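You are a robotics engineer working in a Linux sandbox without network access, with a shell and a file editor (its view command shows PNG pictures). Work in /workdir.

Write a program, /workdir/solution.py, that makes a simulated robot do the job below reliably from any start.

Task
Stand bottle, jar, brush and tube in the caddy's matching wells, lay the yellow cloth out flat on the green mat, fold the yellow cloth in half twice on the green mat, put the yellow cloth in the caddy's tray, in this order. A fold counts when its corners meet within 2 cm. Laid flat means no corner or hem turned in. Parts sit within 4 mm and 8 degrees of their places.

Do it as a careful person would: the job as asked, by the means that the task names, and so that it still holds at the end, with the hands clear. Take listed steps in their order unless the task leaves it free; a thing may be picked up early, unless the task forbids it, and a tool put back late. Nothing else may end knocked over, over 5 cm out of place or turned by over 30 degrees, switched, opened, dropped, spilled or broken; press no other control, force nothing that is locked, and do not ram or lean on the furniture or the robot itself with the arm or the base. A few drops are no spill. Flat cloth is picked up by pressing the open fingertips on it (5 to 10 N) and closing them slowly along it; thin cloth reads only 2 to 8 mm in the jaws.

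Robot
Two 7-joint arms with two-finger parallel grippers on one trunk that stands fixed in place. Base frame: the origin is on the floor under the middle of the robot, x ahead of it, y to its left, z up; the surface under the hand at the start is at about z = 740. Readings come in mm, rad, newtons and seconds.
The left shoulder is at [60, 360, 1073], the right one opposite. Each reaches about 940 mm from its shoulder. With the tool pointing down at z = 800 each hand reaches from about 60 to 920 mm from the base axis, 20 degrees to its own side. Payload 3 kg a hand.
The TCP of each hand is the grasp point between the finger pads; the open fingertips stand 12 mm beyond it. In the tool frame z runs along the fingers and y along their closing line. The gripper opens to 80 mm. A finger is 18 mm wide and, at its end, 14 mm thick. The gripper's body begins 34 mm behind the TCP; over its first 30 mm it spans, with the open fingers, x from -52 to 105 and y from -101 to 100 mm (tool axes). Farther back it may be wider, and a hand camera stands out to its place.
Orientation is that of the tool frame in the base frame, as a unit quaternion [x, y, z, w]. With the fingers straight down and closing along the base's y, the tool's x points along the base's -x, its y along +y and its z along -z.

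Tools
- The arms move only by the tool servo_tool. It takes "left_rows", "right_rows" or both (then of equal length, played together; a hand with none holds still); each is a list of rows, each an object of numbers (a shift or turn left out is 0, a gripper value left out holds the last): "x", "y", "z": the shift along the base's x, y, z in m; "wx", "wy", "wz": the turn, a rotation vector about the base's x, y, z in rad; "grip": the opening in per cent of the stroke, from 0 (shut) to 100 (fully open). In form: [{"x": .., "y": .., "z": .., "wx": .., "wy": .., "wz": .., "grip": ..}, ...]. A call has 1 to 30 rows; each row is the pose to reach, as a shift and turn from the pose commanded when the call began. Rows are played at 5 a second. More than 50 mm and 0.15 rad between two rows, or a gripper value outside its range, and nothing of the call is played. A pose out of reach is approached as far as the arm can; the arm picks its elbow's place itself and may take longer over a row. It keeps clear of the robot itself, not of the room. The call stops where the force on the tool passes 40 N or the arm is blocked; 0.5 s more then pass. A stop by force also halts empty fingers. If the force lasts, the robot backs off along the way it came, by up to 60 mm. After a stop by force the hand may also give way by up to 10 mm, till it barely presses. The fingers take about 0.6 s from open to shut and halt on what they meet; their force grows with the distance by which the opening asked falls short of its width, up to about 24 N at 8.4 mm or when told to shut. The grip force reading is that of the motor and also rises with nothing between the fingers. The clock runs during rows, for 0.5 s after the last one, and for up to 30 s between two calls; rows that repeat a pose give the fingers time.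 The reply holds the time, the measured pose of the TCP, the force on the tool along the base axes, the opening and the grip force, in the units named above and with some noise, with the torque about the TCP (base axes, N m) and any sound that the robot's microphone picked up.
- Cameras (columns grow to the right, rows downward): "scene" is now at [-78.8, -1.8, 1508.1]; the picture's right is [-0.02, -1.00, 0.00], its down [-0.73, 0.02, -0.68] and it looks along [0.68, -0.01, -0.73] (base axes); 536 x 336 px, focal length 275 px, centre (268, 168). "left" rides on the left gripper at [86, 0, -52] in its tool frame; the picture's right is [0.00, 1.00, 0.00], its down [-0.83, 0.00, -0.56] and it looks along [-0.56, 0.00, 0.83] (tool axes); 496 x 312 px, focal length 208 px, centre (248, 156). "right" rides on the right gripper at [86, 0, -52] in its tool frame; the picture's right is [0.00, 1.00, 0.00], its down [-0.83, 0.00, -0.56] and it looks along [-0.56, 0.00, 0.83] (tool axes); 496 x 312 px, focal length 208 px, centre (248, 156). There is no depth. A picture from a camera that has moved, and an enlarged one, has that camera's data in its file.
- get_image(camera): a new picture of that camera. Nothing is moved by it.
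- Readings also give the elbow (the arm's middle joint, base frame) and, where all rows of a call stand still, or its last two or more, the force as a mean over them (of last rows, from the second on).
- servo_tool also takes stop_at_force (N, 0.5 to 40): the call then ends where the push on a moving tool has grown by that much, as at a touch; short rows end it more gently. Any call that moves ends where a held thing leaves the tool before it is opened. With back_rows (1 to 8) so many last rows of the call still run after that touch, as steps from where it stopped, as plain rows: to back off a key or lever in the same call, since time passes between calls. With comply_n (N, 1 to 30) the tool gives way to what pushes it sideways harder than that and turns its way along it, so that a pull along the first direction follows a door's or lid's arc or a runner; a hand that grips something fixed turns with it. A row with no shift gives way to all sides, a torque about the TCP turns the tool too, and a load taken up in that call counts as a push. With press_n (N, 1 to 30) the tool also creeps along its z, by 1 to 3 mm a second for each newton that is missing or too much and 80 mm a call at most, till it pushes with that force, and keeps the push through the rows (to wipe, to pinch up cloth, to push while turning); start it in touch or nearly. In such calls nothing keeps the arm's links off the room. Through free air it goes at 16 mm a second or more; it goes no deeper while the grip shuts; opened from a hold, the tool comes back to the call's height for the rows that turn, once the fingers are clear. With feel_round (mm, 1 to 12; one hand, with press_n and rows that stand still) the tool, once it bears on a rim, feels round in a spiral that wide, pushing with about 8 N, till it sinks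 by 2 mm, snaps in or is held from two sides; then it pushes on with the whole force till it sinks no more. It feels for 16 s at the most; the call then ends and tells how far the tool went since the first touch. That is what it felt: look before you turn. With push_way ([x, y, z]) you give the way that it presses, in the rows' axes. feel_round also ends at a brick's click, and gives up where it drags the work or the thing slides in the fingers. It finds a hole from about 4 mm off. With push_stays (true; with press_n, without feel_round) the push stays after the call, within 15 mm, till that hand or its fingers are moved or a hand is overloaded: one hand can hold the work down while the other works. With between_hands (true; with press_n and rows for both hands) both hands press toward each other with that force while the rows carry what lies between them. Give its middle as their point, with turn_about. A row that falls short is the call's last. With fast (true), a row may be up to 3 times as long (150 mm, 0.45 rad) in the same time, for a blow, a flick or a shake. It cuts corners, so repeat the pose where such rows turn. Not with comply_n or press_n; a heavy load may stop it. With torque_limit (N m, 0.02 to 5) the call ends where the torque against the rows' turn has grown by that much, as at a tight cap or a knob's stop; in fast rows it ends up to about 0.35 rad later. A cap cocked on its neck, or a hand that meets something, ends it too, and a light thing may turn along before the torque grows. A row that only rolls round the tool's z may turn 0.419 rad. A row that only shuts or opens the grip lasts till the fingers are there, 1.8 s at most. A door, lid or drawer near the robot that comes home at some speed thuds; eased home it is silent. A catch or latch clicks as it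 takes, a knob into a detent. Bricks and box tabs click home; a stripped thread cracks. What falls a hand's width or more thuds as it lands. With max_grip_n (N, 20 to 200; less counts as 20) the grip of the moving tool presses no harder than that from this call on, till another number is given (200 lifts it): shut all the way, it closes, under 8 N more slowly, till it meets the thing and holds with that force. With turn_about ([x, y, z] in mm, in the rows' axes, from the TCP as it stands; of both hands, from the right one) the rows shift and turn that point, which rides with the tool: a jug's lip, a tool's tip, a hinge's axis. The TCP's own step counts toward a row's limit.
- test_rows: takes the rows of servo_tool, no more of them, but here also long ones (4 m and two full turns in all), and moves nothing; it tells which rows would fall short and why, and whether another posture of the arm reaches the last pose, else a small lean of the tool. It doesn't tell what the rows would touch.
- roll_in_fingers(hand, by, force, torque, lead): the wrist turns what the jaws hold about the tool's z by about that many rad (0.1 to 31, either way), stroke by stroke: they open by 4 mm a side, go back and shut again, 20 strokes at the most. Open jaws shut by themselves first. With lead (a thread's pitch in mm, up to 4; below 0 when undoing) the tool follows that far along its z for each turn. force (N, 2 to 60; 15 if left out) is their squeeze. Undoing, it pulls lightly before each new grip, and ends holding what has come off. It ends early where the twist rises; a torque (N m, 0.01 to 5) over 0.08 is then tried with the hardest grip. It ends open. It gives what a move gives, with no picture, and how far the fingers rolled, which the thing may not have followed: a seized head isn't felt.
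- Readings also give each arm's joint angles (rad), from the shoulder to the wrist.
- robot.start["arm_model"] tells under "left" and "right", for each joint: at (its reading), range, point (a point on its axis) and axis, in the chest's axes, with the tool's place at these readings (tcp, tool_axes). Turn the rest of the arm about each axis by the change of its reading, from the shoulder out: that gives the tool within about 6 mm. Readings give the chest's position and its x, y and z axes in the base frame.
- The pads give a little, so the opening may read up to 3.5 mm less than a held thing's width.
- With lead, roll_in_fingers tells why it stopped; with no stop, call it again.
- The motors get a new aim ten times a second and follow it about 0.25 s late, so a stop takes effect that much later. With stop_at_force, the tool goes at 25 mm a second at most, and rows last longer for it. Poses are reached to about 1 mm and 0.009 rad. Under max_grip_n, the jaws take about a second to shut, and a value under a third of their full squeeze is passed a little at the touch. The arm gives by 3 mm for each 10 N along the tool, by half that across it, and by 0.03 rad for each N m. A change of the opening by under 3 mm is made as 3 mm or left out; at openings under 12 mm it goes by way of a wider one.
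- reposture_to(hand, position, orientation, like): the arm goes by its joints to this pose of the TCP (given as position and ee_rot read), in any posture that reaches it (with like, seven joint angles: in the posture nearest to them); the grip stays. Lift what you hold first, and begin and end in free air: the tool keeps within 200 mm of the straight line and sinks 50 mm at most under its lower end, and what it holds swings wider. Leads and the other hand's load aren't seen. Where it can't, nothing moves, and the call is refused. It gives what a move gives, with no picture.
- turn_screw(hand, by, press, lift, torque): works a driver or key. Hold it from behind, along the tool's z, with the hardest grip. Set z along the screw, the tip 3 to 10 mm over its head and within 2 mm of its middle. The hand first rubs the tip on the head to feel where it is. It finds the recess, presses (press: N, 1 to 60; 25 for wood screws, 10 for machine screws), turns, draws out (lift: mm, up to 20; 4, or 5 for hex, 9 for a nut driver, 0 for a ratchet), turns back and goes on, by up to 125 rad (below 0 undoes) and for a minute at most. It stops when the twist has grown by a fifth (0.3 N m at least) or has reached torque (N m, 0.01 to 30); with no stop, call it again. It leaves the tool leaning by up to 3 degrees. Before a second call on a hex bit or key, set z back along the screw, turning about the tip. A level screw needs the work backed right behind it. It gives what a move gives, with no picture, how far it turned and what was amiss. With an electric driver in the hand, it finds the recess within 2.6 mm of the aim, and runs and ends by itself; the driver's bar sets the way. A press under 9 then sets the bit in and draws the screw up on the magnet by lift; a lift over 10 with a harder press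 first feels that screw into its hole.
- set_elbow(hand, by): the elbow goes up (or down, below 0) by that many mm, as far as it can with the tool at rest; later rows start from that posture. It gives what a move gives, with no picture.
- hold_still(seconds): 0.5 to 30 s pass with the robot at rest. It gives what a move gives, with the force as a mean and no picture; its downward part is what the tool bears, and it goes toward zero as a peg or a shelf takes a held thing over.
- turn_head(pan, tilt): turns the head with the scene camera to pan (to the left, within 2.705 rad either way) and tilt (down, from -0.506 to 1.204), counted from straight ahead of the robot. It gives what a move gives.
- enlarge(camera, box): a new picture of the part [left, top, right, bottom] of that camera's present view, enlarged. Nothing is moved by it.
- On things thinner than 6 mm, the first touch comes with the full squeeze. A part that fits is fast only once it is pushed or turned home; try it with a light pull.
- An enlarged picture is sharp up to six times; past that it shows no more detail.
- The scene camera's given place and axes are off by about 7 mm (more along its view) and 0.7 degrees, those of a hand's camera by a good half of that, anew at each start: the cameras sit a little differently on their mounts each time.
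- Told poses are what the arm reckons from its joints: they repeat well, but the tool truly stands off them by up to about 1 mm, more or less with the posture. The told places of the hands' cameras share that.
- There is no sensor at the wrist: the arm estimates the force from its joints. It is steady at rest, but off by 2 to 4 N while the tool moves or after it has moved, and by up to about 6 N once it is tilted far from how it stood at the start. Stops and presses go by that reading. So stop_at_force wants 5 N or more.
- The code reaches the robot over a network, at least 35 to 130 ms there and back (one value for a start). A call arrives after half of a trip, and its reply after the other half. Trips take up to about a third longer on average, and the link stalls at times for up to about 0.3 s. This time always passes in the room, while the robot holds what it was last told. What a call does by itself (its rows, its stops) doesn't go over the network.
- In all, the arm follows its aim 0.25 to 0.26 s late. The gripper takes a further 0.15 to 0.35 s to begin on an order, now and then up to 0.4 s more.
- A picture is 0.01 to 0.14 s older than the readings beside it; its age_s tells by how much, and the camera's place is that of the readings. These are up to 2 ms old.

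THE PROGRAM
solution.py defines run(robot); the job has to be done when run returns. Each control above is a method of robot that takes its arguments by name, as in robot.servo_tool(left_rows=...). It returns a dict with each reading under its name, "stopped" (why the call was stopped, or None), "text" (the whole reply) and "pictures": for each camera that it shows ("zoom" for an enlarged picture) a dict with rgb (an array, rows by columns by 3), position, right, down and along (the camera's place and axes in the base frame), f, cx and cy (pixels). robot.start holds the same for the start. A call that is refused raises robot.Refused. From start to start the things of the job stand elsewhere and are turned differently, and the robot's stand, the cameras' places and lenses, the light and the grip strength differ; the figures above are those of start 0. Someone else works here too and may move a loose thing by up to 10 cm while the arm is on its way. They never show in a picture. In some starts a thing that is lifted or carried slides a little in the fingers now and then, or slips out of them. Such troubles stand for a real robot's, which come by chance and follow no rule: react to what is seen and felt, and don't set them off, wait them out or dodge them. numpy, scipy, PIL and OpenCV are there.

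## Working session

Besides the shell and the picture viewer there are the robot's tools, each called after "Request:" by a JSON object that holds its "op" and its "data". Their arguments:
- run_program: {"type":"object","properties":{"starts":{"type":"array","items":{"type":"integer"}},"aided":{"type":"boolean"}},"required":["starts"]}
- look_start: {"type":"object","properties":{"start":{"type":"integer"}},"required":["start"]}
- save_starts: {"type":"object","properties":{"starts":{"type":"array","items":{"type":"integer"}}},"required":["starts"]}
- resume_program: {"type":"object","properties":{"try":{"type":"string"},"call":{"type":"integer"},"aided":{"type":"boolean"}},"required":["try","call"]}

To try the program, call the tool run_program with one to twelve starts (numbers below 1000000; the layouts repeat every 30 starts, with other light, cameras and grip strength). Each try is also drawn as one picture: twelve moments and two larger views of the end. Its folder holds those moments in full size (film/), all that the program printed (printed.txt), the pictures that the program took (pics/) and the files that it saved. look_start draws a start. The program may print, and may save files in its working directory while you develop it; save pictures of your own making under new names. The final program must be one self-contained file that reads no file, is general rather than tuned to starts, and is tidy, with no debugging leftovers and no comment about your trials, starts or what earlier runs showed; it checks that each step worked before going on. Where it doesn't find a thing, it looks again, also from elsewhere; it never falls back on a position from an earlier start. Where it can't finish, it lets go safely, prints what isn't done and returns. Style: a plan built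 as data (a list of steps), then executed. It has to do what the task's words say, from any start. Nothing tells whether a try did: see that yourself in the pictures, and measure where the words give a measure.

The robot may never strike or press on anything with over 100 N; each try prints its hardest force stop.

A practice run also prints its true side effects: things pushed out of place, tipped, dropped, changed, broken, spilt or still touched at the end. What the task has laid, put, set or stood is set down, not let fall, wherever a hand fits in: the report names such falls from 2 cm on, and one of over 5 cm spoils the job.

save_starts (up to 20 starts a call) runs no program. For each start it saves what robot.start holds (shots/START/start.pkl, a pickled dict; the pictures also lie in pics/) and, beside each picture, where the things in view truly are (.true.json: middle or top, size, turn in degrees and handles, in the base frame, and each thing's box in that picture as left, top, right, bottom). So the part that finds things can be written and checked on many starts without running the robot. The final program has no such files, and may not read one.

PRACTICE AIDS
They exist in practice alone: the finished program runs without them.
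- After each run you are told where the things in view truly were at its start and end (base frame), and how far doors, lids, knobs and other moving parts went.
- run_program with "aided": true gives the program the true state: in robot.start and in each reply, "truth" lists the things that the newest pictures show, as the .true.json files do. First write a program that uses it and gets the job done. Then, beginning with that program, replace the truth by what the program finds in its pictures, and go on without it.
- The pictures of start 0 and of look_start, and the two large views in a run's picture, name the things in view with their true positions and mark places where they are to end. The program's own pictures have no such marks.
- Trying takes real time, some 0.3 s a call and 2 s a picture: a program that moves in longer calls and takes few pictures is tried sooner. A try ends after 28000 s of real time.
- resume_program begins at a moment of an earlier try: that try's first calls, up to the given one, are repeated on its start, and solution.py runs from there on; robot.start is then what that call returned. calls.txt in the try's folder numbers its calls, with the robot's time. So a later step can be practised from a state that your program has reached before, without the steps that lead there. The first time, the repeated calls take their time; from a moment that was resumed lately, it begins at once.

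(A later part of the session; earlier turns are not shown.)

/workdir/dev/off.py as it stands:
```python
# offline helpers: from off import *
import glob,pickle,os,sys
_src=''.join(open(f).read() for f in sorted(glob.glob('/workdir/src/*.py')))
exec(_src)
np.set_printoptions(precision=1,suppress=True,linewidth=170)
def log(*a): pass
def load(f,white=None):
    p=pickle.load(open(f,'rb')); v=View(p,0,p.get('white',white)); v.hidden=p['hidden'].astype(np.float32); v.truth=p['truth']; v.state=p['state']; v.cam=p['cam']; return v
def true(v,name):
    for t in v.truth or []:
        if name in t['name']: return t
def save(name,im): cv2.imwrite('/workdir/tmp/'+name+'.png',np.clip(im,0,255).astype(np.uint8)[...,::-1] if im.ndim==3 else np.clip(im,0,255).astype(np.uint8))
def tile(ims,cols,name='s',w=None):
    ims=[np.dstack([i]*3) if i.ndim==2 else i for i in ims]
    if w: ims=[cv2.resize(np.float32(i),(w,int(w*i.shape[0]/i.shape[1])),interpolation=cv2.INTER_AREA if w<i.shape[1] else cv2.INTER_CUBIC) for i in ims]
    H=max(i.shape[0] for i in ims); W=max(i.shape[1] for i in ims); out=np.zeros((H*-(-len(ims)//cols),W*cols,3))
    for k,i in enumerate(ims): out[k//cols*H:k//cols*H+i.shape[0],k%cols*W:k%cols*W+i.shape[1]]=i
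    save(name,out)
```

```bash
cd /workdir; sed -n 360,381p src/10_base.py; sed -n 1,25p src/20_see.py; cat src/30_items.py
```

```text
        rays = view.rays(middles)
        seen = view.position + rays.mean(0) * self.PADS_APART / np.linalg.norm(rays[0] - rays[1])
        error = self.PADS_MIDDLE - self.arms.rotation(hand).inv().apply(seen - self.arms.position(hand))
        shapes = np.array(areas) / (middles[1][0] - middles[0][0]) ** 2
        log("error", hand, error, shapes * 1000)  #D
        if np.linalg.norm(error) > 22 or shapes.min() < 0.034 or shapes.max() > 0.05:
            raise Setback(f"the {hand} camera does not show the finger pads clearly")
        self.error[hand], self.white[hand] = error, view.white

    def _hide_fingers(self, view, hand):
        gap = self.arms.width(hand) / 2
        for side in (-1, 1):
            tip = [(x, side * (gap + y), FINGERTIP + 2) for x in (-11, 11) for y in (-2, 17)]
            root = [(x, side * (gap + y), -30) for x in (-20, 24) for y in (-2, 40)]
            view.hide(self.arms.position(hand) + self.arms.rotation(hand).apply(tip + root))


def largest_patch(mask):
    labels, count = ndimage.label(mask)
    return labels == 1 + np.argmax(np.bincount(labels.ravel(), minlength=2)[1:]) if count else mask


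# ---------------------------------------------------------------- the things and how they look

# A tone gives the three figures of View.tones in the shade and in the light, and their spread.
GREEN = (-1.1, -0.55, -0.18), (-0.8, -0.55, -0.18), (0.75, 0.17, 0.15)
SLATE = (-0.55, -0.06, 0.08), (-0.35, -0.06, 0.08), (0.2, 0.04, 0.04)
BLUE = (-1.4, -0.3, 0.36), (-0.6, -0.44, 0.52), (0.45, 0.09, 0.09)
MILKY = (-0.9, -0.015, 0.0), (0.15, -0.01, 0.03), (0.25, 0.03, 0.03)
AMBER = (-1.6, 0.22, -0.18), (-0.85, 0.39, -0.7), (0.35, 0.06, 0.09)
CHARCOAL = (-1.9, 0.0, 0.05), (-1.0, -0.03, 0.07), (0.25, 0.045, 0.045)
RED = (-1.5, 0.85, 0.04), (-0.7, 1.0, -0.05), (0.4, 0.22, 0.1)
BRISTLE = (-2.0, 0.16, -0.17), (-1.0, 0.17, -0.18), (0.3, 0.06, 0.07)
PALE_BLUE = (-1.0, -0.28, 0.17), (0.05, -0.22, 0.15), (0.3, 0.06, 0.04)
WHITE = (-0.5, -0.03, 0.04), (0.25, -0.01, 0.03), (0.2, 0.03, 0.03)

FLOOR, RIM = 4.0, 22.0
TRAY_HALF = 108.5
CADDY_MIDDLE, CADDY_HALF = (0.0, 35.0), (110.0, 145.0)
LEAST_SCORE, GOOD_SCORE = 0.045, 0.17
ROUND = np.linspace(0, 2 * np.pi, 48, endpoint=False)


@dataclass(frozen=True)
class Item:
    """A round thing. Heights count from its foot; its well is given in the tray's frame."""
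    name: str
# ---------------------------------------------------------------- the workplace

OVER_ALL = 130.0


def hand_points(p, opening):
    """Points on the gripper's body, camera and fingers in a pose."""
    bar = [(x, y) for x in np.linspace(-32, 32, 6) for y in np.linspace(-101, 101, 15)]
    stalk = [(x, y) for x in np.linspace(-52, 105, 13) for y in np.linspace(-22, 22, 4)]
    body = [(x, y, z) for x, y in bar + stalk for z in (-34, -49, -64, -85)]
    fingers = [(x, side * (opening / 2 + y), z) for x in (-9, -3, 3, 9) for side in (-1, 1)
               for y, z in (*((y, FINGERTIP) for y in np.linspace(0, 14, 5)), (17, -10), (24, -30))]
    return p[:3] + rotation(p).apply(body), p[:3] + rotation(p).apply(fingers)


def clearance(points, bodies):
    return min((body.distance(points) for body in bodies), default=np.inf)


def arm_balls(hand, p):
    """Balls, as middles and radii, that fill the gripper, the wrist and the forearm's end in a pose."""
    wrist = p[:3] - np.outer([110, 160, 210, 260], rotation(p).apply(UP))
    forearm = wrist[2] - np.outer([88, 170], towards(bearing(hand, p))) + np.outer([0, 40], UP)
    gripper = np.vstack(hand_points(p, STROKE))
    return np.vstack([wrist, forearm, gripper]), np.r_[[58] * 4, [85] * 2, [4] * len(gripper)]


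def gap_between(poses):
    (lefts, left_radii), (rights, right_radii) = (arm_balls(hand, poses[hand]) for hand in HANDS)
    return (np.linalg.norm(lefts[:, None] - rights, axis=2) - left_radii[:, None] - right_radii).min()


def parting(p, other):
    """The shift that gives a hand room from the other one, where that is close."""
    return np.clip(240 - apart(p, other), 0, 60) * unit(level(p[:3] - other[:3], 0))


class Bench:
    """The robot at its table, with what it has last seen there."""

    def __init__(self, robot):
        self.arms = Arms(robot)
        self.cameras = Cameras(self.arms)
        self.mat = self.mat_half = self.caddy = None
        self.bodies = {}

    def park(self, *hands):
        """Takes the open hands aside; one by one where they cannot go together."""
        for group in (hands, *zip(hands), *zip(hands)):
            with suppress(Setback):
                self._withdraw([hand for hand in group if not self._is_parked(hand)])
        for hand in hands:
            if self.arms.height(hand) > 100 and (self.arms.is_twisted(hand) or not self._is_parked(hand)):
                self.arms.reposture(hand, pose(PARKING[hand], 0.0))
        if not all(map(self._is_parked, hands)):
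            raise Setback("an arm cannot be taken aside")

    def _is_parked(self, hand):
        return np.linalg.norm(self.arms.position(hand) - PARKING[hand]) < 20

    def _withdraw(self, hands):
        paths = {}
        for hand in hands:
            start = self.arms.pose(hand)
            parted = shifted(start, parting(start, self.arms.position(OTHER[hand])) + max(TABLE + 70 - start[2], 0) * UP)
            raised = shifted(parted, max(TABLE + 150 - parted[2], 0) * UP)
            paths[hand] = [reaching(hand, parted), reaching(hand, raised), pose(PARKING[hand], 0.0)]
        if paths:
            self.arms.move(paths, opening=dict.fromkeys(paths, STROKE))

    def travel(self, targets, openings=None):
        """Takes empty hands to their poses, over all that stands on the table."""
        paths = {}
        for hand, target in targets.items():
            start, end = self.arms.pose(hand), target.copy()
            if apart(start, end) > 60 or abs(start[5] - end[5]) > 0.5:
                end = shifted(end, parting(end, targets[OTHER[hand]])) if OTHER[hand] in targets else end
                start[2], end[2] = max(start[2], TABLE + OVER_ALL), max(end[2], TABLE + OVER_ALL)
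            else:
                start[2] = max(start[2], min(end[2], TABLE + 60))
            paths[hand] = [start, end, target]
        self.arms.move(paths, opening=openings or dict.fromkeys(targets, STROKE), dwell=1)

    def from_rims(self, points):
        """How far each point is from the tray's walls and the row of wells, as seen from above."""
        outside = (np.abs(self.caddy.local(points) - CADDY_MIDDLE) - CADDY_HALF).max(-1)
        return np.maximum(outside, TRAY_HALF - 3 - np.abs(self.caddy.local(points)).max(-1))

    def ground(self, points):
        """The height of the caddy's floor or of the table under each point."""
        return np.where((np.abs(self.caddy.local(points) - CADDY_MIDDLE) < CADDY_HALF).all(-1), FLOOR, 0.0)

    def is_over_mat(self, points, margin=0.0):
        return bool((np.abs(self.mat.local(points)) < self.mat_half + margin).all())

    def others(self, item=None):
        return [body for body in self.bodies.values() if body.item is not item]

    def room(self, points, item=None):
        """How far the points keep from the caddy's rims and from the items but one."""
        over_rims = np.maximum(self.from_rims(points), points[..., 2] - TABLE - RIM)
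        return min(clearance(points, self.others(item)), over_rims.min())

    def look_round(self):
        """Finds the mat and the caddy, first from the head and then from the hands."""
        self.park(*HANDS)
        for pan in (None, -0.4, 0.4, 0.0):
            if pan is not None:
                self.arms.robot.turn_head(pan=pan, tilt=0.8)
            scene = self.cameras.look("scene")
            try:
                self.mat, self.mat_half = find_mat(scene)
                break
            except Setback:
                continue
        else:
            raise Setback("the green mat is not in sight")
        self._calibrate(RIGHT, self.mat.at(-50, -150, 360), self.mat.angle + np.pi / 2)
        self.survey_mat()
        self.park(RIGHT)
        near = spot_caddy(scene, self.mat.origin)
        self._calibrate(LEFT, level(near, TABLE + 270) - 50 * self.mat.u, self.mat.angle)
        self.caddy = find_caddy(self.cameras.look(LEFT), near)

    def _calibrate(self, hand, point, yaw):
        for turn in (0.0, 0.6, -0.6, 1.2):
            self.travel({hand: pose(point, yaw + turn)})
            try:
                return self.cameras.calibrate(hand)
            except Setback:
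                continue
        raise Setback(f"the {hand} camera does not show the finger pads clearly")

    def survey_mat(self):
        self.travel({RIGHT: pose(self.mat.at(-50, -150, 360), self.mat.angle + np.pi / 2)})
        self.mat, self.mat_half = find_mat(self.cameras.look(RIGHT))
        log("mat", self.mat.origin, np.degrees(self.mat.angle), self.mat_half)  #D

    def views_of(self, place, height):
        """Pictures of a place from three sides."""
        yaws, views = bearing(LEFT, place) + np.array([1.1, -0.3, -1.7]), []
        for yaw in yaws if self.arms.yaw[LEFT] > yaws[1] else yaws[::-1]:
            self.travel({LEFT: reaching(LEFT, pose(level(place, TABLE + height) - (0.5 * height - 60) * towards(yaw), yaw))})
            self.arms.unwind(LEFT)
            views.append(self.cameras.look(LEFT))
        return views

    def survey_caddy(self):
        """Finds the caddy and the items anew; looks around for what shows badly, and closely at what has strayed."""
        self.bodies, sightings, doubtful = {}, [], ITEMS
        for place in ((0, 45), (0, 300), (220, 120), (-100, 200)):
            views = self.views_of(self.caddy.at(*place), 240)
            if not sightings:
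                self.caddy = find_caddy(views[1], self.caddy.origin)
            sightings += [self._sight(item, views, self.caddy.at(*place), 300) for item in doubtful]
            best = {body.item: body for body in sorted(sightings, key=lambda body: body.score)}
            doubtful = [item for item in ITEMS if best[item].score < GOOD_SCORE]
            if not doubtful:
                break
        for item, body in best.items():
            if not body.stands or apart(body.foot, self.caddy.origin) > 220:
                best[item] = self._sight(item, self.views_of(body.middle, 170), body.middle, 120)
            if best[item].score < LEAST_SCORE:
                raise Setback(f"the {item.name} is not in sight")
        self.bodies = best

    def _sight(self, item, views, near, half):
        well = self.caddy.at(*item.well, FLOOR)
        return Body(item, well, UP) if Finder(item.top, views).fills(well) else Finder(item, views).anywhere(near, half)


# ---------------------------------------------------------------- standing the items in their wells

OVER_RIMS = RIM + 15.0
MOST_ROLLS = 4
FREE_TABLE = ((0, 330), (-80, 330), (-80, 390), (0, 390), (110, 300))


class Stowing:
    """Moves the items into their wells, with the left hand. What has fallen over is first stood up on the table."""

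    def __init__(self, bench):
        self.bench, self.arms, self.cameras = bench, bench.arms, bench.cameras
        self.held_width = None
        self.rolls = 0

    def is_stowed(self, item):
        body = self.bench.bodies.get(item)
        return body is not None and body.stands and apart(body.foot, self.bench.caddy.at(*item.well)) < 12

    def check(self, last):
        self.bench.survey_caddy()
        for item in ITEMS[:ITEMS.index(last) + 1]:
            if not self.is_stowed(item):
                raise Setback(f"the {item.name} does not stand in its well")

    def restore(self):
        """Sees to the first item that has left its well, if there is one."""
        self.bench.survey_caddy()
        for item in ITEMS:
            if not self.is_stowed(item):
                return self.stand(item)

    def stand(self, item):
        """Does what brings the item nearer to its well, from how all items stand or lie."""
        if not self.bench.bodies:
            self.bench.survey_caddy()
        fallen = [body for body in self.bench.others() if not body.stands]
        try:
            if fallen:
                self._get_out(max(fallen, key=lambda body: body.middle[2]))
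            elif not self.is_stowed(item):
                self._stow(item)
        except Exception:
            if self.arms.holds(LEFT):
                self._lower(shifted(self.arms.pose(LEFT), (14 - self.arms.height(LEFT)) * UP))
            raise
        finally:
            self._release()
        if self.arms.is_twisted(LEFT):
            self.bench.park(LEFT)

    def _stow(self, item):
        bench, foot = self.bench, self.bench.bodies[item].foot
        attitude = self._attitude(item, foot)
        if attitude is None:
            return self._get_out(bench.bodies[item])
        bench.travel({LEFT: pose(bench.caddy.at(*item.well, OVER_ALL), attitude[-1])})
        well = find_well(self.cameras.look(LEFT), item, bench.caddy, bench.others())
        bench.travel({LEFT: pose(level(foot, TABLE + OVER_ALL), attitude[-1])})
        body = Finder(item, [self.cameras.look(LEFT)]).standing(level(foot, TABLE + bench.ground(foot)))
        if body.score < LEAST_SCORE or apart(body.foot, foot) > 9:
            raise Setback(f"the {item.name} is no longer where it stood")
        start, end = (np.r_[place + item.grip_height * UP, attitude] for place in (body.foot, well))
        self._pick(item, start)
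        self._carry(body, start, end)
        self._lower(shifted(end, -2 * UP))
        log(" down", item.name, self.arms.position(LEFT) - end[:3], self.arms.force(LEFT))  #D
        self._check_hold(item)
        if self.arms.position(LEFT)[2] > end[2] + 0.7 * (RIM - FLOOR):
            self._carry(Body(item, well, UP), self.arms.pose(LEFT), start)
            raise Setback(f"the {item.name} met the rim of its well")

    def _attitude(self, item, foot):
        """The turn and lean of the hand that keep it clear of the other items, at both ends of the way; or None."""
        caddy, ranked = self.bench.caddy, []
        places = [place + item.grip_height * UP for place in (foot, caddy.at(*item.well, FLOOR))]
        for yaw in set(yaw_choices(LEFT, places[0], caddy.angle, np.pi / 12)) & set(yaw_choices(LEFT, places[1], caddy.angle, np.pi / 12)):
            for lean in (0.0, 0.26, -0.26, 0.45, -0.45):
                grips = [pose(place, yaw, lean, yaw) for place in places]
                if all(within_reach(LEFT, p) for p in grips):
                    room = min(self._room(p, Body(item, p[:3] - item.grip_height * UP, UP)) for p in grips)
                    ranked.append((room > 2, min(room, 10) - 10 * abs(lean) - 0.7 * abs(yaw - caddy.angle), grips[0][3:]))
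        fits, _, attitude = max(ranked, key=lambda entry: entry[:2], default=(False, 0, None))
        log("attitude", item.name, fits, _, attitude)  #D
        return attitude if fits else None

    def _room(self, p, body):
        """How far the open hand in this pose about the body keeps from all that it must not touch."""
        gripper, fingers = hand_points(p, self._opening(body.item))
        points = np.vstack([gripper, fingers])
        over_ground = points[:, 2] - TABLE - self.bench.ground(points)
        return min(self.bench.room(points, body.item), body.distance(gripper) + 4,
                   over_ground[:len(gripper)].min(), 3 * over_ground.min())

    def _get_out(self, body):
        """Takes a body to the free table. Where the hand lacks room, rolls it clear or takes a neighbour away."""
        if self._set_aside(body):
            self.rolls = 0
        elif not body.stands and self.rolls < MOST_ROLLS and self._roll_clear(body):
            self.rolls += 1
        else:
            self.rolls = 0
            loose = [other for other in self.bench.others(body.item)
                     if not self.is_stowed(other.item) and apart(other.middle, body.middle) < 140]
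            if not any(map(self._set_aside, sorted(loose, key=lambda other: apart(other.middle, body.middle)))):
                raise Setback(f"there is no room to grip the {body.item.name}")

    def _set_aside(self, body):
        """Stands the body on the free table, or lays it there ready for that. Tells whether there was a way to."""
        item = body.item
        spots = [self.bench.caddy.at(*place) for place in (FREE_TABLE[::-1] if body.stands else FREE_TABLE)]
        spot = max(spots, key=lambda spot: min(clearance(spot, self.bench.others(item)), 150))
        _, start, end = max(self._handlings(body, spot), key=lambda choice: choice[0], default=(0, None, None))
        if start is None:
            return False
        log("ACT raise", item.name, _, start, end, round(np.degrees(body.carried(start, end).tilt)))  #D
        self.bench.travel({LEFT: np.r_[level(start, TABLE + OVER_ALL), start[3:]]})
        self._pick(item, start)
        self._carry(body, start, end)
        above = level(end, max(TABLE + 75, self.arms.position(LEFT)[2]))
        turned_round = pose(above, end[5], start[3:5] @ towards(start[5])[:2], end[5])
        self.arms.move({LEFT: [np.r_[above, start[3:]], turned_round, np.r_[above, end[3:]], shifted(end, 12 * UP)]}, step=20)
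        self._lower(shifted(end, -7 * UP))
        return True

    def _handlings(self, body, spot):
        """Ranked pairs of poses: one that grips the body across its axis, and one that stands or lays it on the spot."""
        item, course = body.item, heading(body.axis)
        is_upright = body.tilt < 0.1
        yaws = yaw_choices(LEFT, body.middle, course, np.pi / 6 if is_upright else np.pi)
        heights = (item.grip_height,) if is_upright else item.side_grips
        for yaw, lean, height, short in product(yaws, np.linspace(-0.56, 0.56, 17), heights, (0, 4, 7)):
            start = pose(body.at(height), yaw, lean, yaw)
            start[:3] -= short * rotation(start).apply(UP)
            room = self._room(start, body) if within_reach(LEFT, start) else 0
            if room < 2.5:
                continue
            tilt = body.tilt * np.cos(yaw - course)
            for kept, merit in (*((np.clip(tilt, -share * item.sway, share * item.sway), 12 - 3 * share) for share in (0, 0.5, 1)),
                                (np.copysign(np.pi / 2, tilt), 0)):
                end_lean = lean + tilt - kept
                end_yaw = bearing(LEFT, spot) + (1.45 if merit else 0.4 - np.pi * (tilt > 0))
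                end = pose(spot, end_yaw, end_lean, end_yaw)
                end[2] -= body.carried(start, end).bottom
                end_room = self._room(end, body.carried(start, end)) if abs(end_lean) < 1.35 and within_reach(LEFT, end) else 0
                if end_room > 4:
                    yield merit + min(room, 7) + min(end_room, 12) / 2 - short / 2 - 2 * abs(lean), start, end

    def _roll_clear(self, body):
        """Rolls a lying item under the shut fingertips, away from what it lies against. Tells whether it could."""
        ranked = []
        for sign, turn, height in product((1, -1), (0, 0.5, 1, 1.5), body.item.side_grips[:2]):
            way = sign * towards(heading(body.axis) + np.pi / 2)
            top = body.at(height) + (body.item.radius + FINGERTIP) * UP - 6 * way
            for yaw in yaw_choices(LEFT, top, heading(body.axis) + turn * np.pi):
                start = pose(top, yaw)
                hand = np.vstack([part for t in (0, 20, 40) for part in hand_points(shifted(start, t * way), 0)])
                if within_reach(LEFT, start) and self.bench.room(hand, body.item) > 1.5:
                    ahead = np.linspace(body.foot, body.at(body.item.height), 6) + (body.item.radius + 12) * way
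                    ranked.append((self.bench.room(ahead * [1, 1, 0] + (TABLE + 10) * UP, body.item) - 3 * (turn % 1), start, way))
        if not ranked:
            return False
        _, start, way = max(ranked, key=lambda entry: entry[0])
        log("ACT roll", body.item.name, _, start, way)  #D
        self.bench.travel({LEFT: np.r_[level(start, TABLE + OVER_ALL), start[3:]]}, {LEFT: 0})
        self.arms.move({LEFT: shifted(start, 12 * UP)}, step=20)
        self._lower(shifted(start, -5 * UP))
        self.arms.shift([LEFT], 38 * way, step=4, press_n=6, may_stop=True)
        return True

    @staticmethod
    def _opening(item):
        return 2 * item.radius + 15

    def _pick(self, item, grip):
        self.arms.move({LEFT: [np.r_[level(grip, TABLE + OVER_ALL), grip[3:]], np.r_[level(grip, TABLE + 115), grip[3:]]]},
                       opening={LEFT: self._opening(item)}, dwell=2)
        self.arms.move({LEFT: grip}, step=5, stop_at_force=8, may_stop=True)
        if np.linalg.norm(self.arms.position(LEFT) - grip[:3]) > 5:
            raise Setback(f"the hand met something on its way to the {item.name}")
        self.arms.jaws({LEFT: [0, 0]})
        log(" grip", self.arms.width(LEFT), self.arms.squeeze(LEFT))  #D
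        self.held_width = self.arms.width(LEFT)
        if not -6 < self.held_width - 2 * item.radius < 3:
            raise Setback(f"the jaws did not close on the {item.name}")

    def _check_hold(self, item):
        if abs(self.arms.width(LEFT) - self.held_width) > 2:
            raise Setback(f"the {item.name} slid in the fingers")

    def _carry(self, body, start, end):
        """Takes the held body till the hand is over the end, as low and as straight as the rims and the items allow.

        It feels for its hold before and on a rim, where a body that has slid down would drag the caddy along.
        """
        load = np.vstack([body.outline, *hand_points(start, 2 * body.item.radius)])
        vias = [level(self.bench.caddy.at(u, v), start[2]) for u in range(-90, 91, 30) for v in range(-75, 256, 30)]
        vias = sorted(vias, key=lambda via: apart(start, via) + apart(via, end))[:40]
        for least, via in product((FLOOR + 6, OVER_RIMS, 65, 105), [(start[:3] + end[:3]) / 2, *vias]):
            track = np.r_[np.linspace(start[:3], via, 15), np.linspace(via, end[:3], 15)[1:]]
            shifts = (track - start[:3]) * [1, 1, 0]
            at_rims = self.bench.from_rims(body.outline + shifts[:, None]).min(1) < 12
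            needs = np.maximum(least, OVER_RIMS * at_rims)
            heights = (needs - np.linalg.norm(shifts - shifts[:, None], axis=2)).max(1)
            shifts[:, 2] = np.maximum(heights - body.bottom, 6)
            if clearance(load + shifts[:, None], self.bench.others(body.item)) > 7:
                break
        log(" way", least, self.bench.caddy.local(via), shifts[::4, 2])  #D
        first = np.argmax(at_rims)
        onward = first + np.argmax(np.linalg.norm(track[first:] - track[first], axis=1) > 20)
        for leg in filter(len, np.split(shifts, [first + 1, onward + 1])):
            self.arms.move({LEFT: [shifted(start, shift) for shift in leg]}, step=20, gently=True, dwell=1)
            self._check_hold(body.item)

    def _lower(self, p):
        self.arms.move({LEFT: p}, step=4, stop_at_force=6, may_stop=True)

    def _release(self):
        """Opens the hand, if it holds something, and lifts it clear."""
        if self.arms.holds(LEFT):
            self.arms.jaws({LEFT: np.minimum(self.arms.width(LEFT) + np.array([5, 10, 15, 15]), STROKE)})
        if self.arms.height(LEFT) < OVER_ALL - 10:
            self.arms.shift([LEFT], (OVER_ALL - self.arms.height(LEFT)) * UP, step=25)
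```

```bash
cd /workdir; cat dev/dbg.py; cat dev/sum.py; cat dev/vc.py; cat dev/ed.py
```

```text
import pickle, os, sys
LOG=open('log.txt','w'); SHOTS=[]; DBG={'truth':None,'n':0}
def log(*a): print(*[np.round(x,1).tolist() if isinstance(x,np.ndarray) else round(float(x),2) if isinstance(x,(float,np.floating)) else x for x in a],file=LOG,flush=True)
CALLS=open('trace.txt','w')
def trace(arms,rows,options):
    R=arms.readings
    print(R['time'],len(next(iter(rows.values()))),options or '',*[f"{h[0]} {R[h+'_position']} F{R[h+'_wrist_force']} w{R[h+'_gripper_width']} g{R[h+'_grip_force']}" for h in rows],R['stopped'] or '',file=CALLS,flush=True)
    if R['stopped']: log('STOP',R['time'],R['stopped'][:90])
    elif 'short' in R['text']: log('TEXT',R['time'],[l for l in R['text'].splitlines() if 'short' in l][0][:250])
def keep(arms,camera,view):
    DBG['n']+=1; os.makedirs('views',exist_ok=True)
    pickle.dump(dict(rgb=view.rgb.astype(np.uint8),hidden=view.hidden>0,position=view.position,right=view.axes[0],down=view.axes[1],along=view.axes[2],f=view.focal,cx=view.centre[0],cy=view.centre[1],white=view.white,cam=camera,truth=DBG['truth'],
        state={k:v for k,v in arms.readings.items() if k not in('pictures','text','arm_model')}),open('views/%03d.pkl'%DBG['n'],'wb'))
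class Spy:
    def __init__(s,r): s._r=r; s.start=r.start; s.Refused=r.Refused; DBG['truth']=r.start.get('truth')
    def __getattr__(s,k):
        f=getattr(s._r,k)
        def g(**a):
            rep=f(**a)
            if k in('get_image','enlarge'): DBG['truth']=rep.get('truth')
            return rep
        return g
def true(name):
    t=_true(name)
    return t if t is None or 'cloth' in name or 'tray' in name else {k:t[k] for k in('centre','tilt','yaw')}
def _true(name):
    for t in DBG['truth'] or []:
        if name in t['name']: return t
def true_cloth(mat,tag=''):
    t=true('yellow cloth')
    if t: c=np.array(t['own_corners']); log('  TRUE',tag,'#%d'%DBG['n'],np.c_[mat.local(c),c[:,2]-740].round().astype(int).tolist(),t['lies_open'],t['top_z']-740); return c
def save(name,im): cv2.imwrite(name+'.png',np.clip(im,0,255).astype(np.uint8)[...,::-1] if im.ndim==3 else np.clip(im,0,255).astype(np.uint8))
import traceback
def meet(tc):
    d=np.linalg.norm(tc[:,None]-tc[None],axis=2); return np.sort([d[i,j] for i in range(4) for j in range(i)]).round()
def shape(f):
    m=f.bench.mat; t=true('yellow cloth'); tc=np.array(t['own_corners']) if t else None
    try: c=f.cloth.quadrilateral()
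    except Setback: log(' shape none',round(f.cloth.area/100)); return
    c=np.roll(c,-np.argmin(c@(m.u+m.v)),0)
    off=np.linalg.norm(c[:,None,:2]-tc[None,:,:2],axis=2).min(1) if t else np.zeros(0)
    log(' shape',m.local(c).round(),'sides',np.linalg.norm(c-np.roll(c,-1,0),axis=1).round(),'stray',round(f.cloth.strays(c)),'gaps',f.cloth.gaps(c).round(),'trueoff',off.round(),'meet',meet(tc) if t else [],'area',round(f.cloth.area/100))
def setback(name,e):
    log('SETBACK',DBG['bench'].arms.readings['time'],name[:22],':',str(e)[:70],[fr.name for fr in traceback.extract_tb(sys.exc_info()[2])][1:4])
def done(name,arms): log('DONE',arms.readings['time'],name)
def prepare(robot):
    DBG['sid']=start_id(robot); globals().update(VARIANT(DBG['sid'])); log('VARIANT',DBG['sid'],VARIANT(DBG['sid'])); return Spy(robot)
def trimmed(plan,bench,folding):
    DBG['bench']=bench
    return [s for s in plan if (ITEMS_TOO or 'well' not in s.name) and (CLOTH_TOO or 'cloth' not in s.name)]
def swing_test(f,samples):
    if not SWING or DBG.get('swung'): return
    DBG['swung']=1; f.arms.follow({h:p[:3] for h,p in samples.items()},fast=True); log('SWING t0',f.arms.readings['time'])
    for k in range(10):
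        r=f.arms.robot.get_image(camera='scene'); t=true('yellow cloth')
        if t: c=np.array(t['own_corners']); c=c[np.argsort(c[:,2])[:2]]; log('SWING',r.get('time'),f.bench.mat.local(c)[:,1].round(),(c[:,2]-740).round())
    f.arms.move({h:p[0] for h,p in samples.items()},step=15,gently=True); f.arms.rest(3.0)
SWING=False; ITEMS_TOO=True; CLOTH_TOO=True
def VARIANT(s): return {}
def shake_test(f,lane,span): pass
SKIP=()
def trimmed(plan,bench,folding):
    DBG['bench']=bench
    for s in plan:
        if any(s.name.startswith(k) if k[-1]!='$' else s.name==k[:-1] for k in SKIP):
            def once(s=s,act=s.act): s.act=act
            s.act=once
    return [s for s in plan if (ITEMS_TOO or 'well' not in s.name) and (CLOTH_TOO or 'cloth' not in s.name)]
FROM=None; TRIES=1
def trimmed(plan,bench,folding):
    DBG['bench']=bench
    if FROM:
        i=[s.name for s in plan].index(FROM); rest=[replace(s,tries=TRIES,builds_on_last=False) for s in plan[i:-1]]
        return [plan[0],plan[5]]+rest
    return [s for s in plan if (ITEMS_TOO or 'well' not in s.name) and (CLOTH_TOO or 'cloth' not in s.name)]
# dev/sum.py RUN [starts]: one line per attempt
import sys,re,glob,ast
run=sys.argv[1]
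dirs=[f'/workdir/runs/{run}_start{s}' for s in sys.argv[2:]] or sorted(glob.glob(f'/workdir/runs/{run}_*'),key=lambda d:int(re.findall(r'start(\d+)',d)[0]))
N=lambda t:re.sub(r'\.0\b','',t).replace(', ',',')
SHORT={'lay the cloth out flat':'flat','fold the cloth in half again':'FOLD2','fold the cloth in half':'FOLD1','put the cloth':'TRAY'}
for d in dirs:
    print('==',d.split('_',1)[1]); o=[]; last=''
    for l in open(d+'/log.txt'):
        w=l.split()
        if l.startswith(' pinch'): o.append(w[1][0].upper()+('%.1f'%float(w[-3]) if w[-1]=='OK' else 'x')+('!' if w[-1]=='OK' and float(w[-2])<12 else ''))
        elif l.startswith(' stretch'): o.append('s%.0f'%float(w[2]))
        elif l.startswith('HANG'): o.append(N(w[1]+''.join(w[2:])))
        elif l.startswith('ACT'): o.append(w[1].upper())
        elif l.startswith('STOP') and '40 N' in l: o.append('**40N@'+w[1])
        elif 'TRUE survey' in l or 'TRUE intray' in l: o.append('o'+w[-2]+w[2]) if not(o and o[-1].startswith('o'+w[-2])) else 0
        elif l.startswith(' shape ['):
            g=dict(re.findall(r'(sides|stray|gaps|trueoff|meet|area) (\[.*?\]|\d+)',N(l))); a=int(g['area']); m=ast.literal_eval(g['meet']) or [0]*6
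            if a>700: o.append(f"st{g['stray']} g{g['gaps']} t{g['trueoff']} a{a}")
            elif m[1]<70 and m[2]>200: o.append(N(f"m{m[:2]} {g['sides']} st{g['stray']} g{g['gaps']}"))
            elif m[5]<90 and a>150: o.append(N(f"m{m} {g['sides']} st{g['stray']} g{g['gaps']}"))
        elif l.startswith('SETBACK'):
            why=l.split(' : ')[1].strip().replace("'",'')
            if re.search(r'\[check_',why) and not o: continue
            if not [x for x in o if not x.startswith('o')] and why==last: o=[]; continue
            last=why
            if 'stand the' in l: o=[]; continue
            print('  ',*o,'|',round(float(w[1])),'' if re.search(r'\[check_',why) else N(why)[:100]); o=[]
        elif l.startswith('DONE') and 'stand the' in l: o=[]
        elif l.startswith('DONE') and 'find' not in l: print('  ',*o,'| DONE',round(float(w[1])),next((v for k,v in SHORT.items() if k in l),' '.join(w[4:5]))); o=[]
    if o: print('  ',*o)
# dev/vc.py RUN cols size start:n,n ...  views cropped to the cloth, true corners marked
import sys; sys.path.insert(0,'/workdir/dev')
from off import *
run,cols,w=sys.argv[1],int(sys.argv[2]),int(sys.argv[3]); ims=[]
for a in sys.argv[4:]:
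    s,ns=a.split(':')
    for n in ns.split(','):
        v=load(glob.glob(f'/workdir/runs/{run}_start{s}')[0]+'/views/%03d.pkl'%int(n)); t=true(v,'yellow cloth')
        y=largest_patch(ndimage.binary_dilation((v.tones[...,1]-v.tones[...,2]>.6)&(v.tones[...,1]<.55),iterations=2)); r,c=np.nonzero(y)
        if len(r)==0: r,c=np.array([0,300]),np.array([0,480])
        m=np.array([c.min()+c.max(),r.min()+r.max()])/2; k=w/(1.12*max(np.ptp(r),np.ptp(c))+8)
        im=np.ascontiguousarray(np.clip(cv2.warpAffine(v.rgb,np.array([[k,0,w/2-k*m[0]],[0,k,w/2-k*m[1]]],float),(w,w),flags=cv2.INTER_CUBIC),0,255).astype(np.uint8))
        if t:
            for p in v.project(np.array(t['own_corners'])): cv2.circle(im,tuple(int(x) for x in (p-.5-m)*k+w/2),3,(255,0,0),-1)
        cv2.putText(im,f"{s} #{n}",(4,16),0,.5,(255,0,255),2); ims.append(im)
tile(ims,cols)
def sub(f,a,b,n=1):
    s=open(f).read(); assert s.count(a)>=1,(f,a); open(f,'w').write(s.replace(a,b) if n==0 else s.replace(a,b,n))
def between(f,a,b,new):
    s=open(f).read(); i=s.index(a); j=s.index(b,i) if b else len(s); open(f,'w').write(s[:i]+new+s[j:])
B,S,I,H,K,F,R=['/workdir/src/'+n for n in('10_base.py','20_see.py','30_items.py','40_shape.py','50_hold.py','60_fold.py','90_run.py')]
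```

```bash
cd /workdir; ls runs | tail -20; grep -v "^ found\|^ fills\|^caddy\|^error\|^mat" runs/036*/log.txt | cut -c1-220; grep -v "^ found\|^ fills\|^caddy\|^error\|^mat" runs/037*/log.txt | cut -c1-220
```

```text
031_start7
031_start8
031_start9
032_start0
032_start1
032_start13
032_start17
032_start2
032_start24
032_start3
032_start4
032_start5
032_start7
032_start8
032_start9
033_start9
034_start9
035_start9
036_start9
037_start9
VARIANT 0 {}
DONE 396.2 find the mat, the caddy and the items
  TRUE survey #11 [[-306, -165, 4], [-297, -170, 6], [-11, -166, 2], [-13, -166, 1]] 0.49 12.0
 shape [[-307.0, -171.0], [-9.0, -172.0], [-7.0, -25.0], [-303.0, -22.0]] sides [298.0, 148.0, 295.0, 149.0] stray 6 gaps [7.0, 6.0, 0.0, 2.0] trueoff [6.0, 6.0, 142.0, 143.0] meet [3.0, 11.0, 284.0, 286.0, 293.0, 296.0]
DONE 405.2 find the cloth
  TRUE aim #12 [[-306, -165, 4], [-297, -170, 6], [-11, -166, 2], [-13, -166, 1]] 0.49 12.0
  TRUE aim #13 [[-306, -165, 4], [-297, -170, 6], [-11, -166, 2], [-13, -166, 1]] 0.49 12.0
TEXT 415.7 left hand out of reach, approached as far as the arm can: row 4 (row 4: the arm would meet the other arm; short by 4.0 mm and 0.0 rad)
STOP 419.0 stopped in row 1 (right hand): the arm was blocked; the commanded pose is now the measured
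  TRUE pinched #14 [[-282, -159, 3], [-269, -165, 7], [-45, -171, 4], [-40, -168, 1]] 0.41 36.0
 pinch left 420.9 [-157.2, -40.6] 70.0 lean 0.1 z 15.2 w 3.8 41.4 OK
 pinch right 420.9 [-158.5, -157.1] 70.0 lean 0.36 z 17.1 w 3.8 41.3 OK
  TRUE lifted #15 [[-161, -163, 26], [-166, -170, 46], [-151, -170, 39], [-160, -164, 30]] 0.07 183.0
  TRUE preedge #16 [[-95, -226, 26], [-86, -231, 48], [-93, -216, 39], [-95, -225, 30]] 0.08 184.0
  TRUE drawn #17 [[-85, -167, 5], [-81, -154, 9], [-79, -148, 1], [-82, -161, 2]] 0.23 35.0
 unwound left 446.7 [-0.3, -0.5, 0.2, 2.6, 0.1, 1.0, -0.2]
  TRUE survey #19 [[-86, -168, 5], [-83, -155, 10], [-80, -149, 1], [-83, -163, 2]] 0.27 16.0
 shape [[-230.0, -163.0], [-75.0, -170.0], [-82.0, -6.0], [-224.0, -14.0]] sides [155.0, 163.0, 142.0, 150.0] stray 7 gaps [3.0, 9.0, 4.0, 0.0] trueoff [144.0, 11.0, 143.0, 198.0] meet [7.0, 11.0, 11.0, 14.0, 15.0, 21.0]
DONE 449.1 fold the cloth in half again
 unwound left 454.3 [-1.0, -0.9, 1.5, 2.3, 1.0, 1.2, 0.5]
 unwound left 459.8 [0.2, -0.1, 0.3, 2.5, 0.1, 0.8, -0.4]
  TRUE aim #23 [[-86, -168, 5], [-83, -155, 10], [-80, -149, 1], [-83, -163, 2]] 0.27 16.0
  TRUE pinched #24 [[-87, -166, 3], [-88, -141, 11], [-81, -150, 1], [-85, -163, 1]] 0.24 33.0
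 pinch right 484.3 [-150.0, -53.1] 48.0 lean 0.0 z 15.6 w 2.1 41.3 OK
  TRUE turned #25 [[-103, -86, 4], [-141, -62, 11], [-110, -69, 2], [-103, -81, 2]] 0.25 34.0
  TRUE drawn #26 [[-297, -8, 18], [-381, -11, 15], [-308, 2, 19], [-298, -4, 14]] 0.28 41.0
  TRUE landed #27 [[-301, -12, 24], [-385, -11, 15], [-310, -2, 23], [-301, -9, 20]] 0.28 40.0
  TRUE intray #28 [[133, 42, 32], [47, 46, 15], [120, 53, 27], [133, 46, 27]] 0.28 39.0
 shape [[-466.0, -132.0], [-316.0, -149.0], [-290.0, 2.0], [-486.0, 9.0]] sides [151.0, 154.0, 196.0, 142.0] stray 20 gaps [4.0, 7.0, 0.0, 5.0] trueoff [144.0, 136.0, 19.0, 98.0] meet [7.0, 15.0, 18.0, 74.0, 86.0, 87.0] 
SETBACK 503.9 put the cloth in the t : the cloth does not lie within the tray ['check_put_away']
VARIANT 0 {}
 unwound left 466.0 [-1.0, -0.9, 1.5, 2.3, 1.0, 1.2, 0.5]
 unwound left 471.6 [0.2, -0.1, 0.3, 2.5, 0.0, 0.8, -0.4]
DONE 474.6 find the mat, the caddy and the items
  TRUE survey #11 [[-86, -168, 5], [-82, -154, 10], [-79, -148, 1], [-83, -162, 2]] 0.27 16.0
 shape [[-229.0, -163.0], [-74.0, -170.0], [-81.0, -7.0], [-223.0, -13.0]] sides [155.0, 163.0, 142.0, 150.0] stray 7 gaps [2.0, 9.0, 3.0, 1.0] trueoff [143.0, 12.0, 142.0, 197.0] meet [7.0, 11.0, 11.0, 14.0, 15.0, 21.0]
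DONE 483.7 find the cloth
 unwound left 489.3 [-1.0, -0.9, 1.5, 2.3, 1.0, 1.2, 0.5]
 unwound left 495.0 [0.2, -0.1, 0.3, 2.5, 0.1, 0.8, -0.4]
  TRUE aim #15 [[-86, -168, 5], [-82, -154, 10], [-79, -148, 1], [-83, -162, 2]] 0.27 16.0
  TRUE scooped #16 [[-86, -165, 5], [-81, -152, 9], [-78, -146, 1], [-82, -160, 2]] 0.25 27.0
  TRUE pinched #17 [[-85, -165, 5], [-82, -150, 10], [-78, -146, 1], [-82, -160, 2]] 0.24 36.0
 pinch right 518.8 [-150.9, -23.1] 38.0 lean 0.0 z 15.5 w 3.4 41.6 OK
  TRUE turned #18 [[-107, -30, 4], [-122, -23, 10], [-124, -18, 1], [-112, -26, 2]] 0.23 43.0
  TRUE drawn #19 [[-346, 6, 10], [-365, 8, 15], [-360, 11, 6], [-349, 8, 7]] 0.23 44.0
  TRUE intray #20 [[86, 60, 10], [68, 63, 15], [72, 64, 6], [84, 63, 7]] 0.26 26.0
 shape [[-494.0, -140.0], [-349.0, -137.0], [-346.0, 11.0], [-504.0, 7.0]] sides [145.0, 147.0, 157.0, 148.0] stray 4 gaps [2.0, 3.0, 5.0, 7.0] trueoff [195.0, 142.0, 6.0, 136.0] meet [5.0, 10.0, 11.0, 15.0, 17.0, 19.0] 
DONE 538.2 put the cloth in the tray
```

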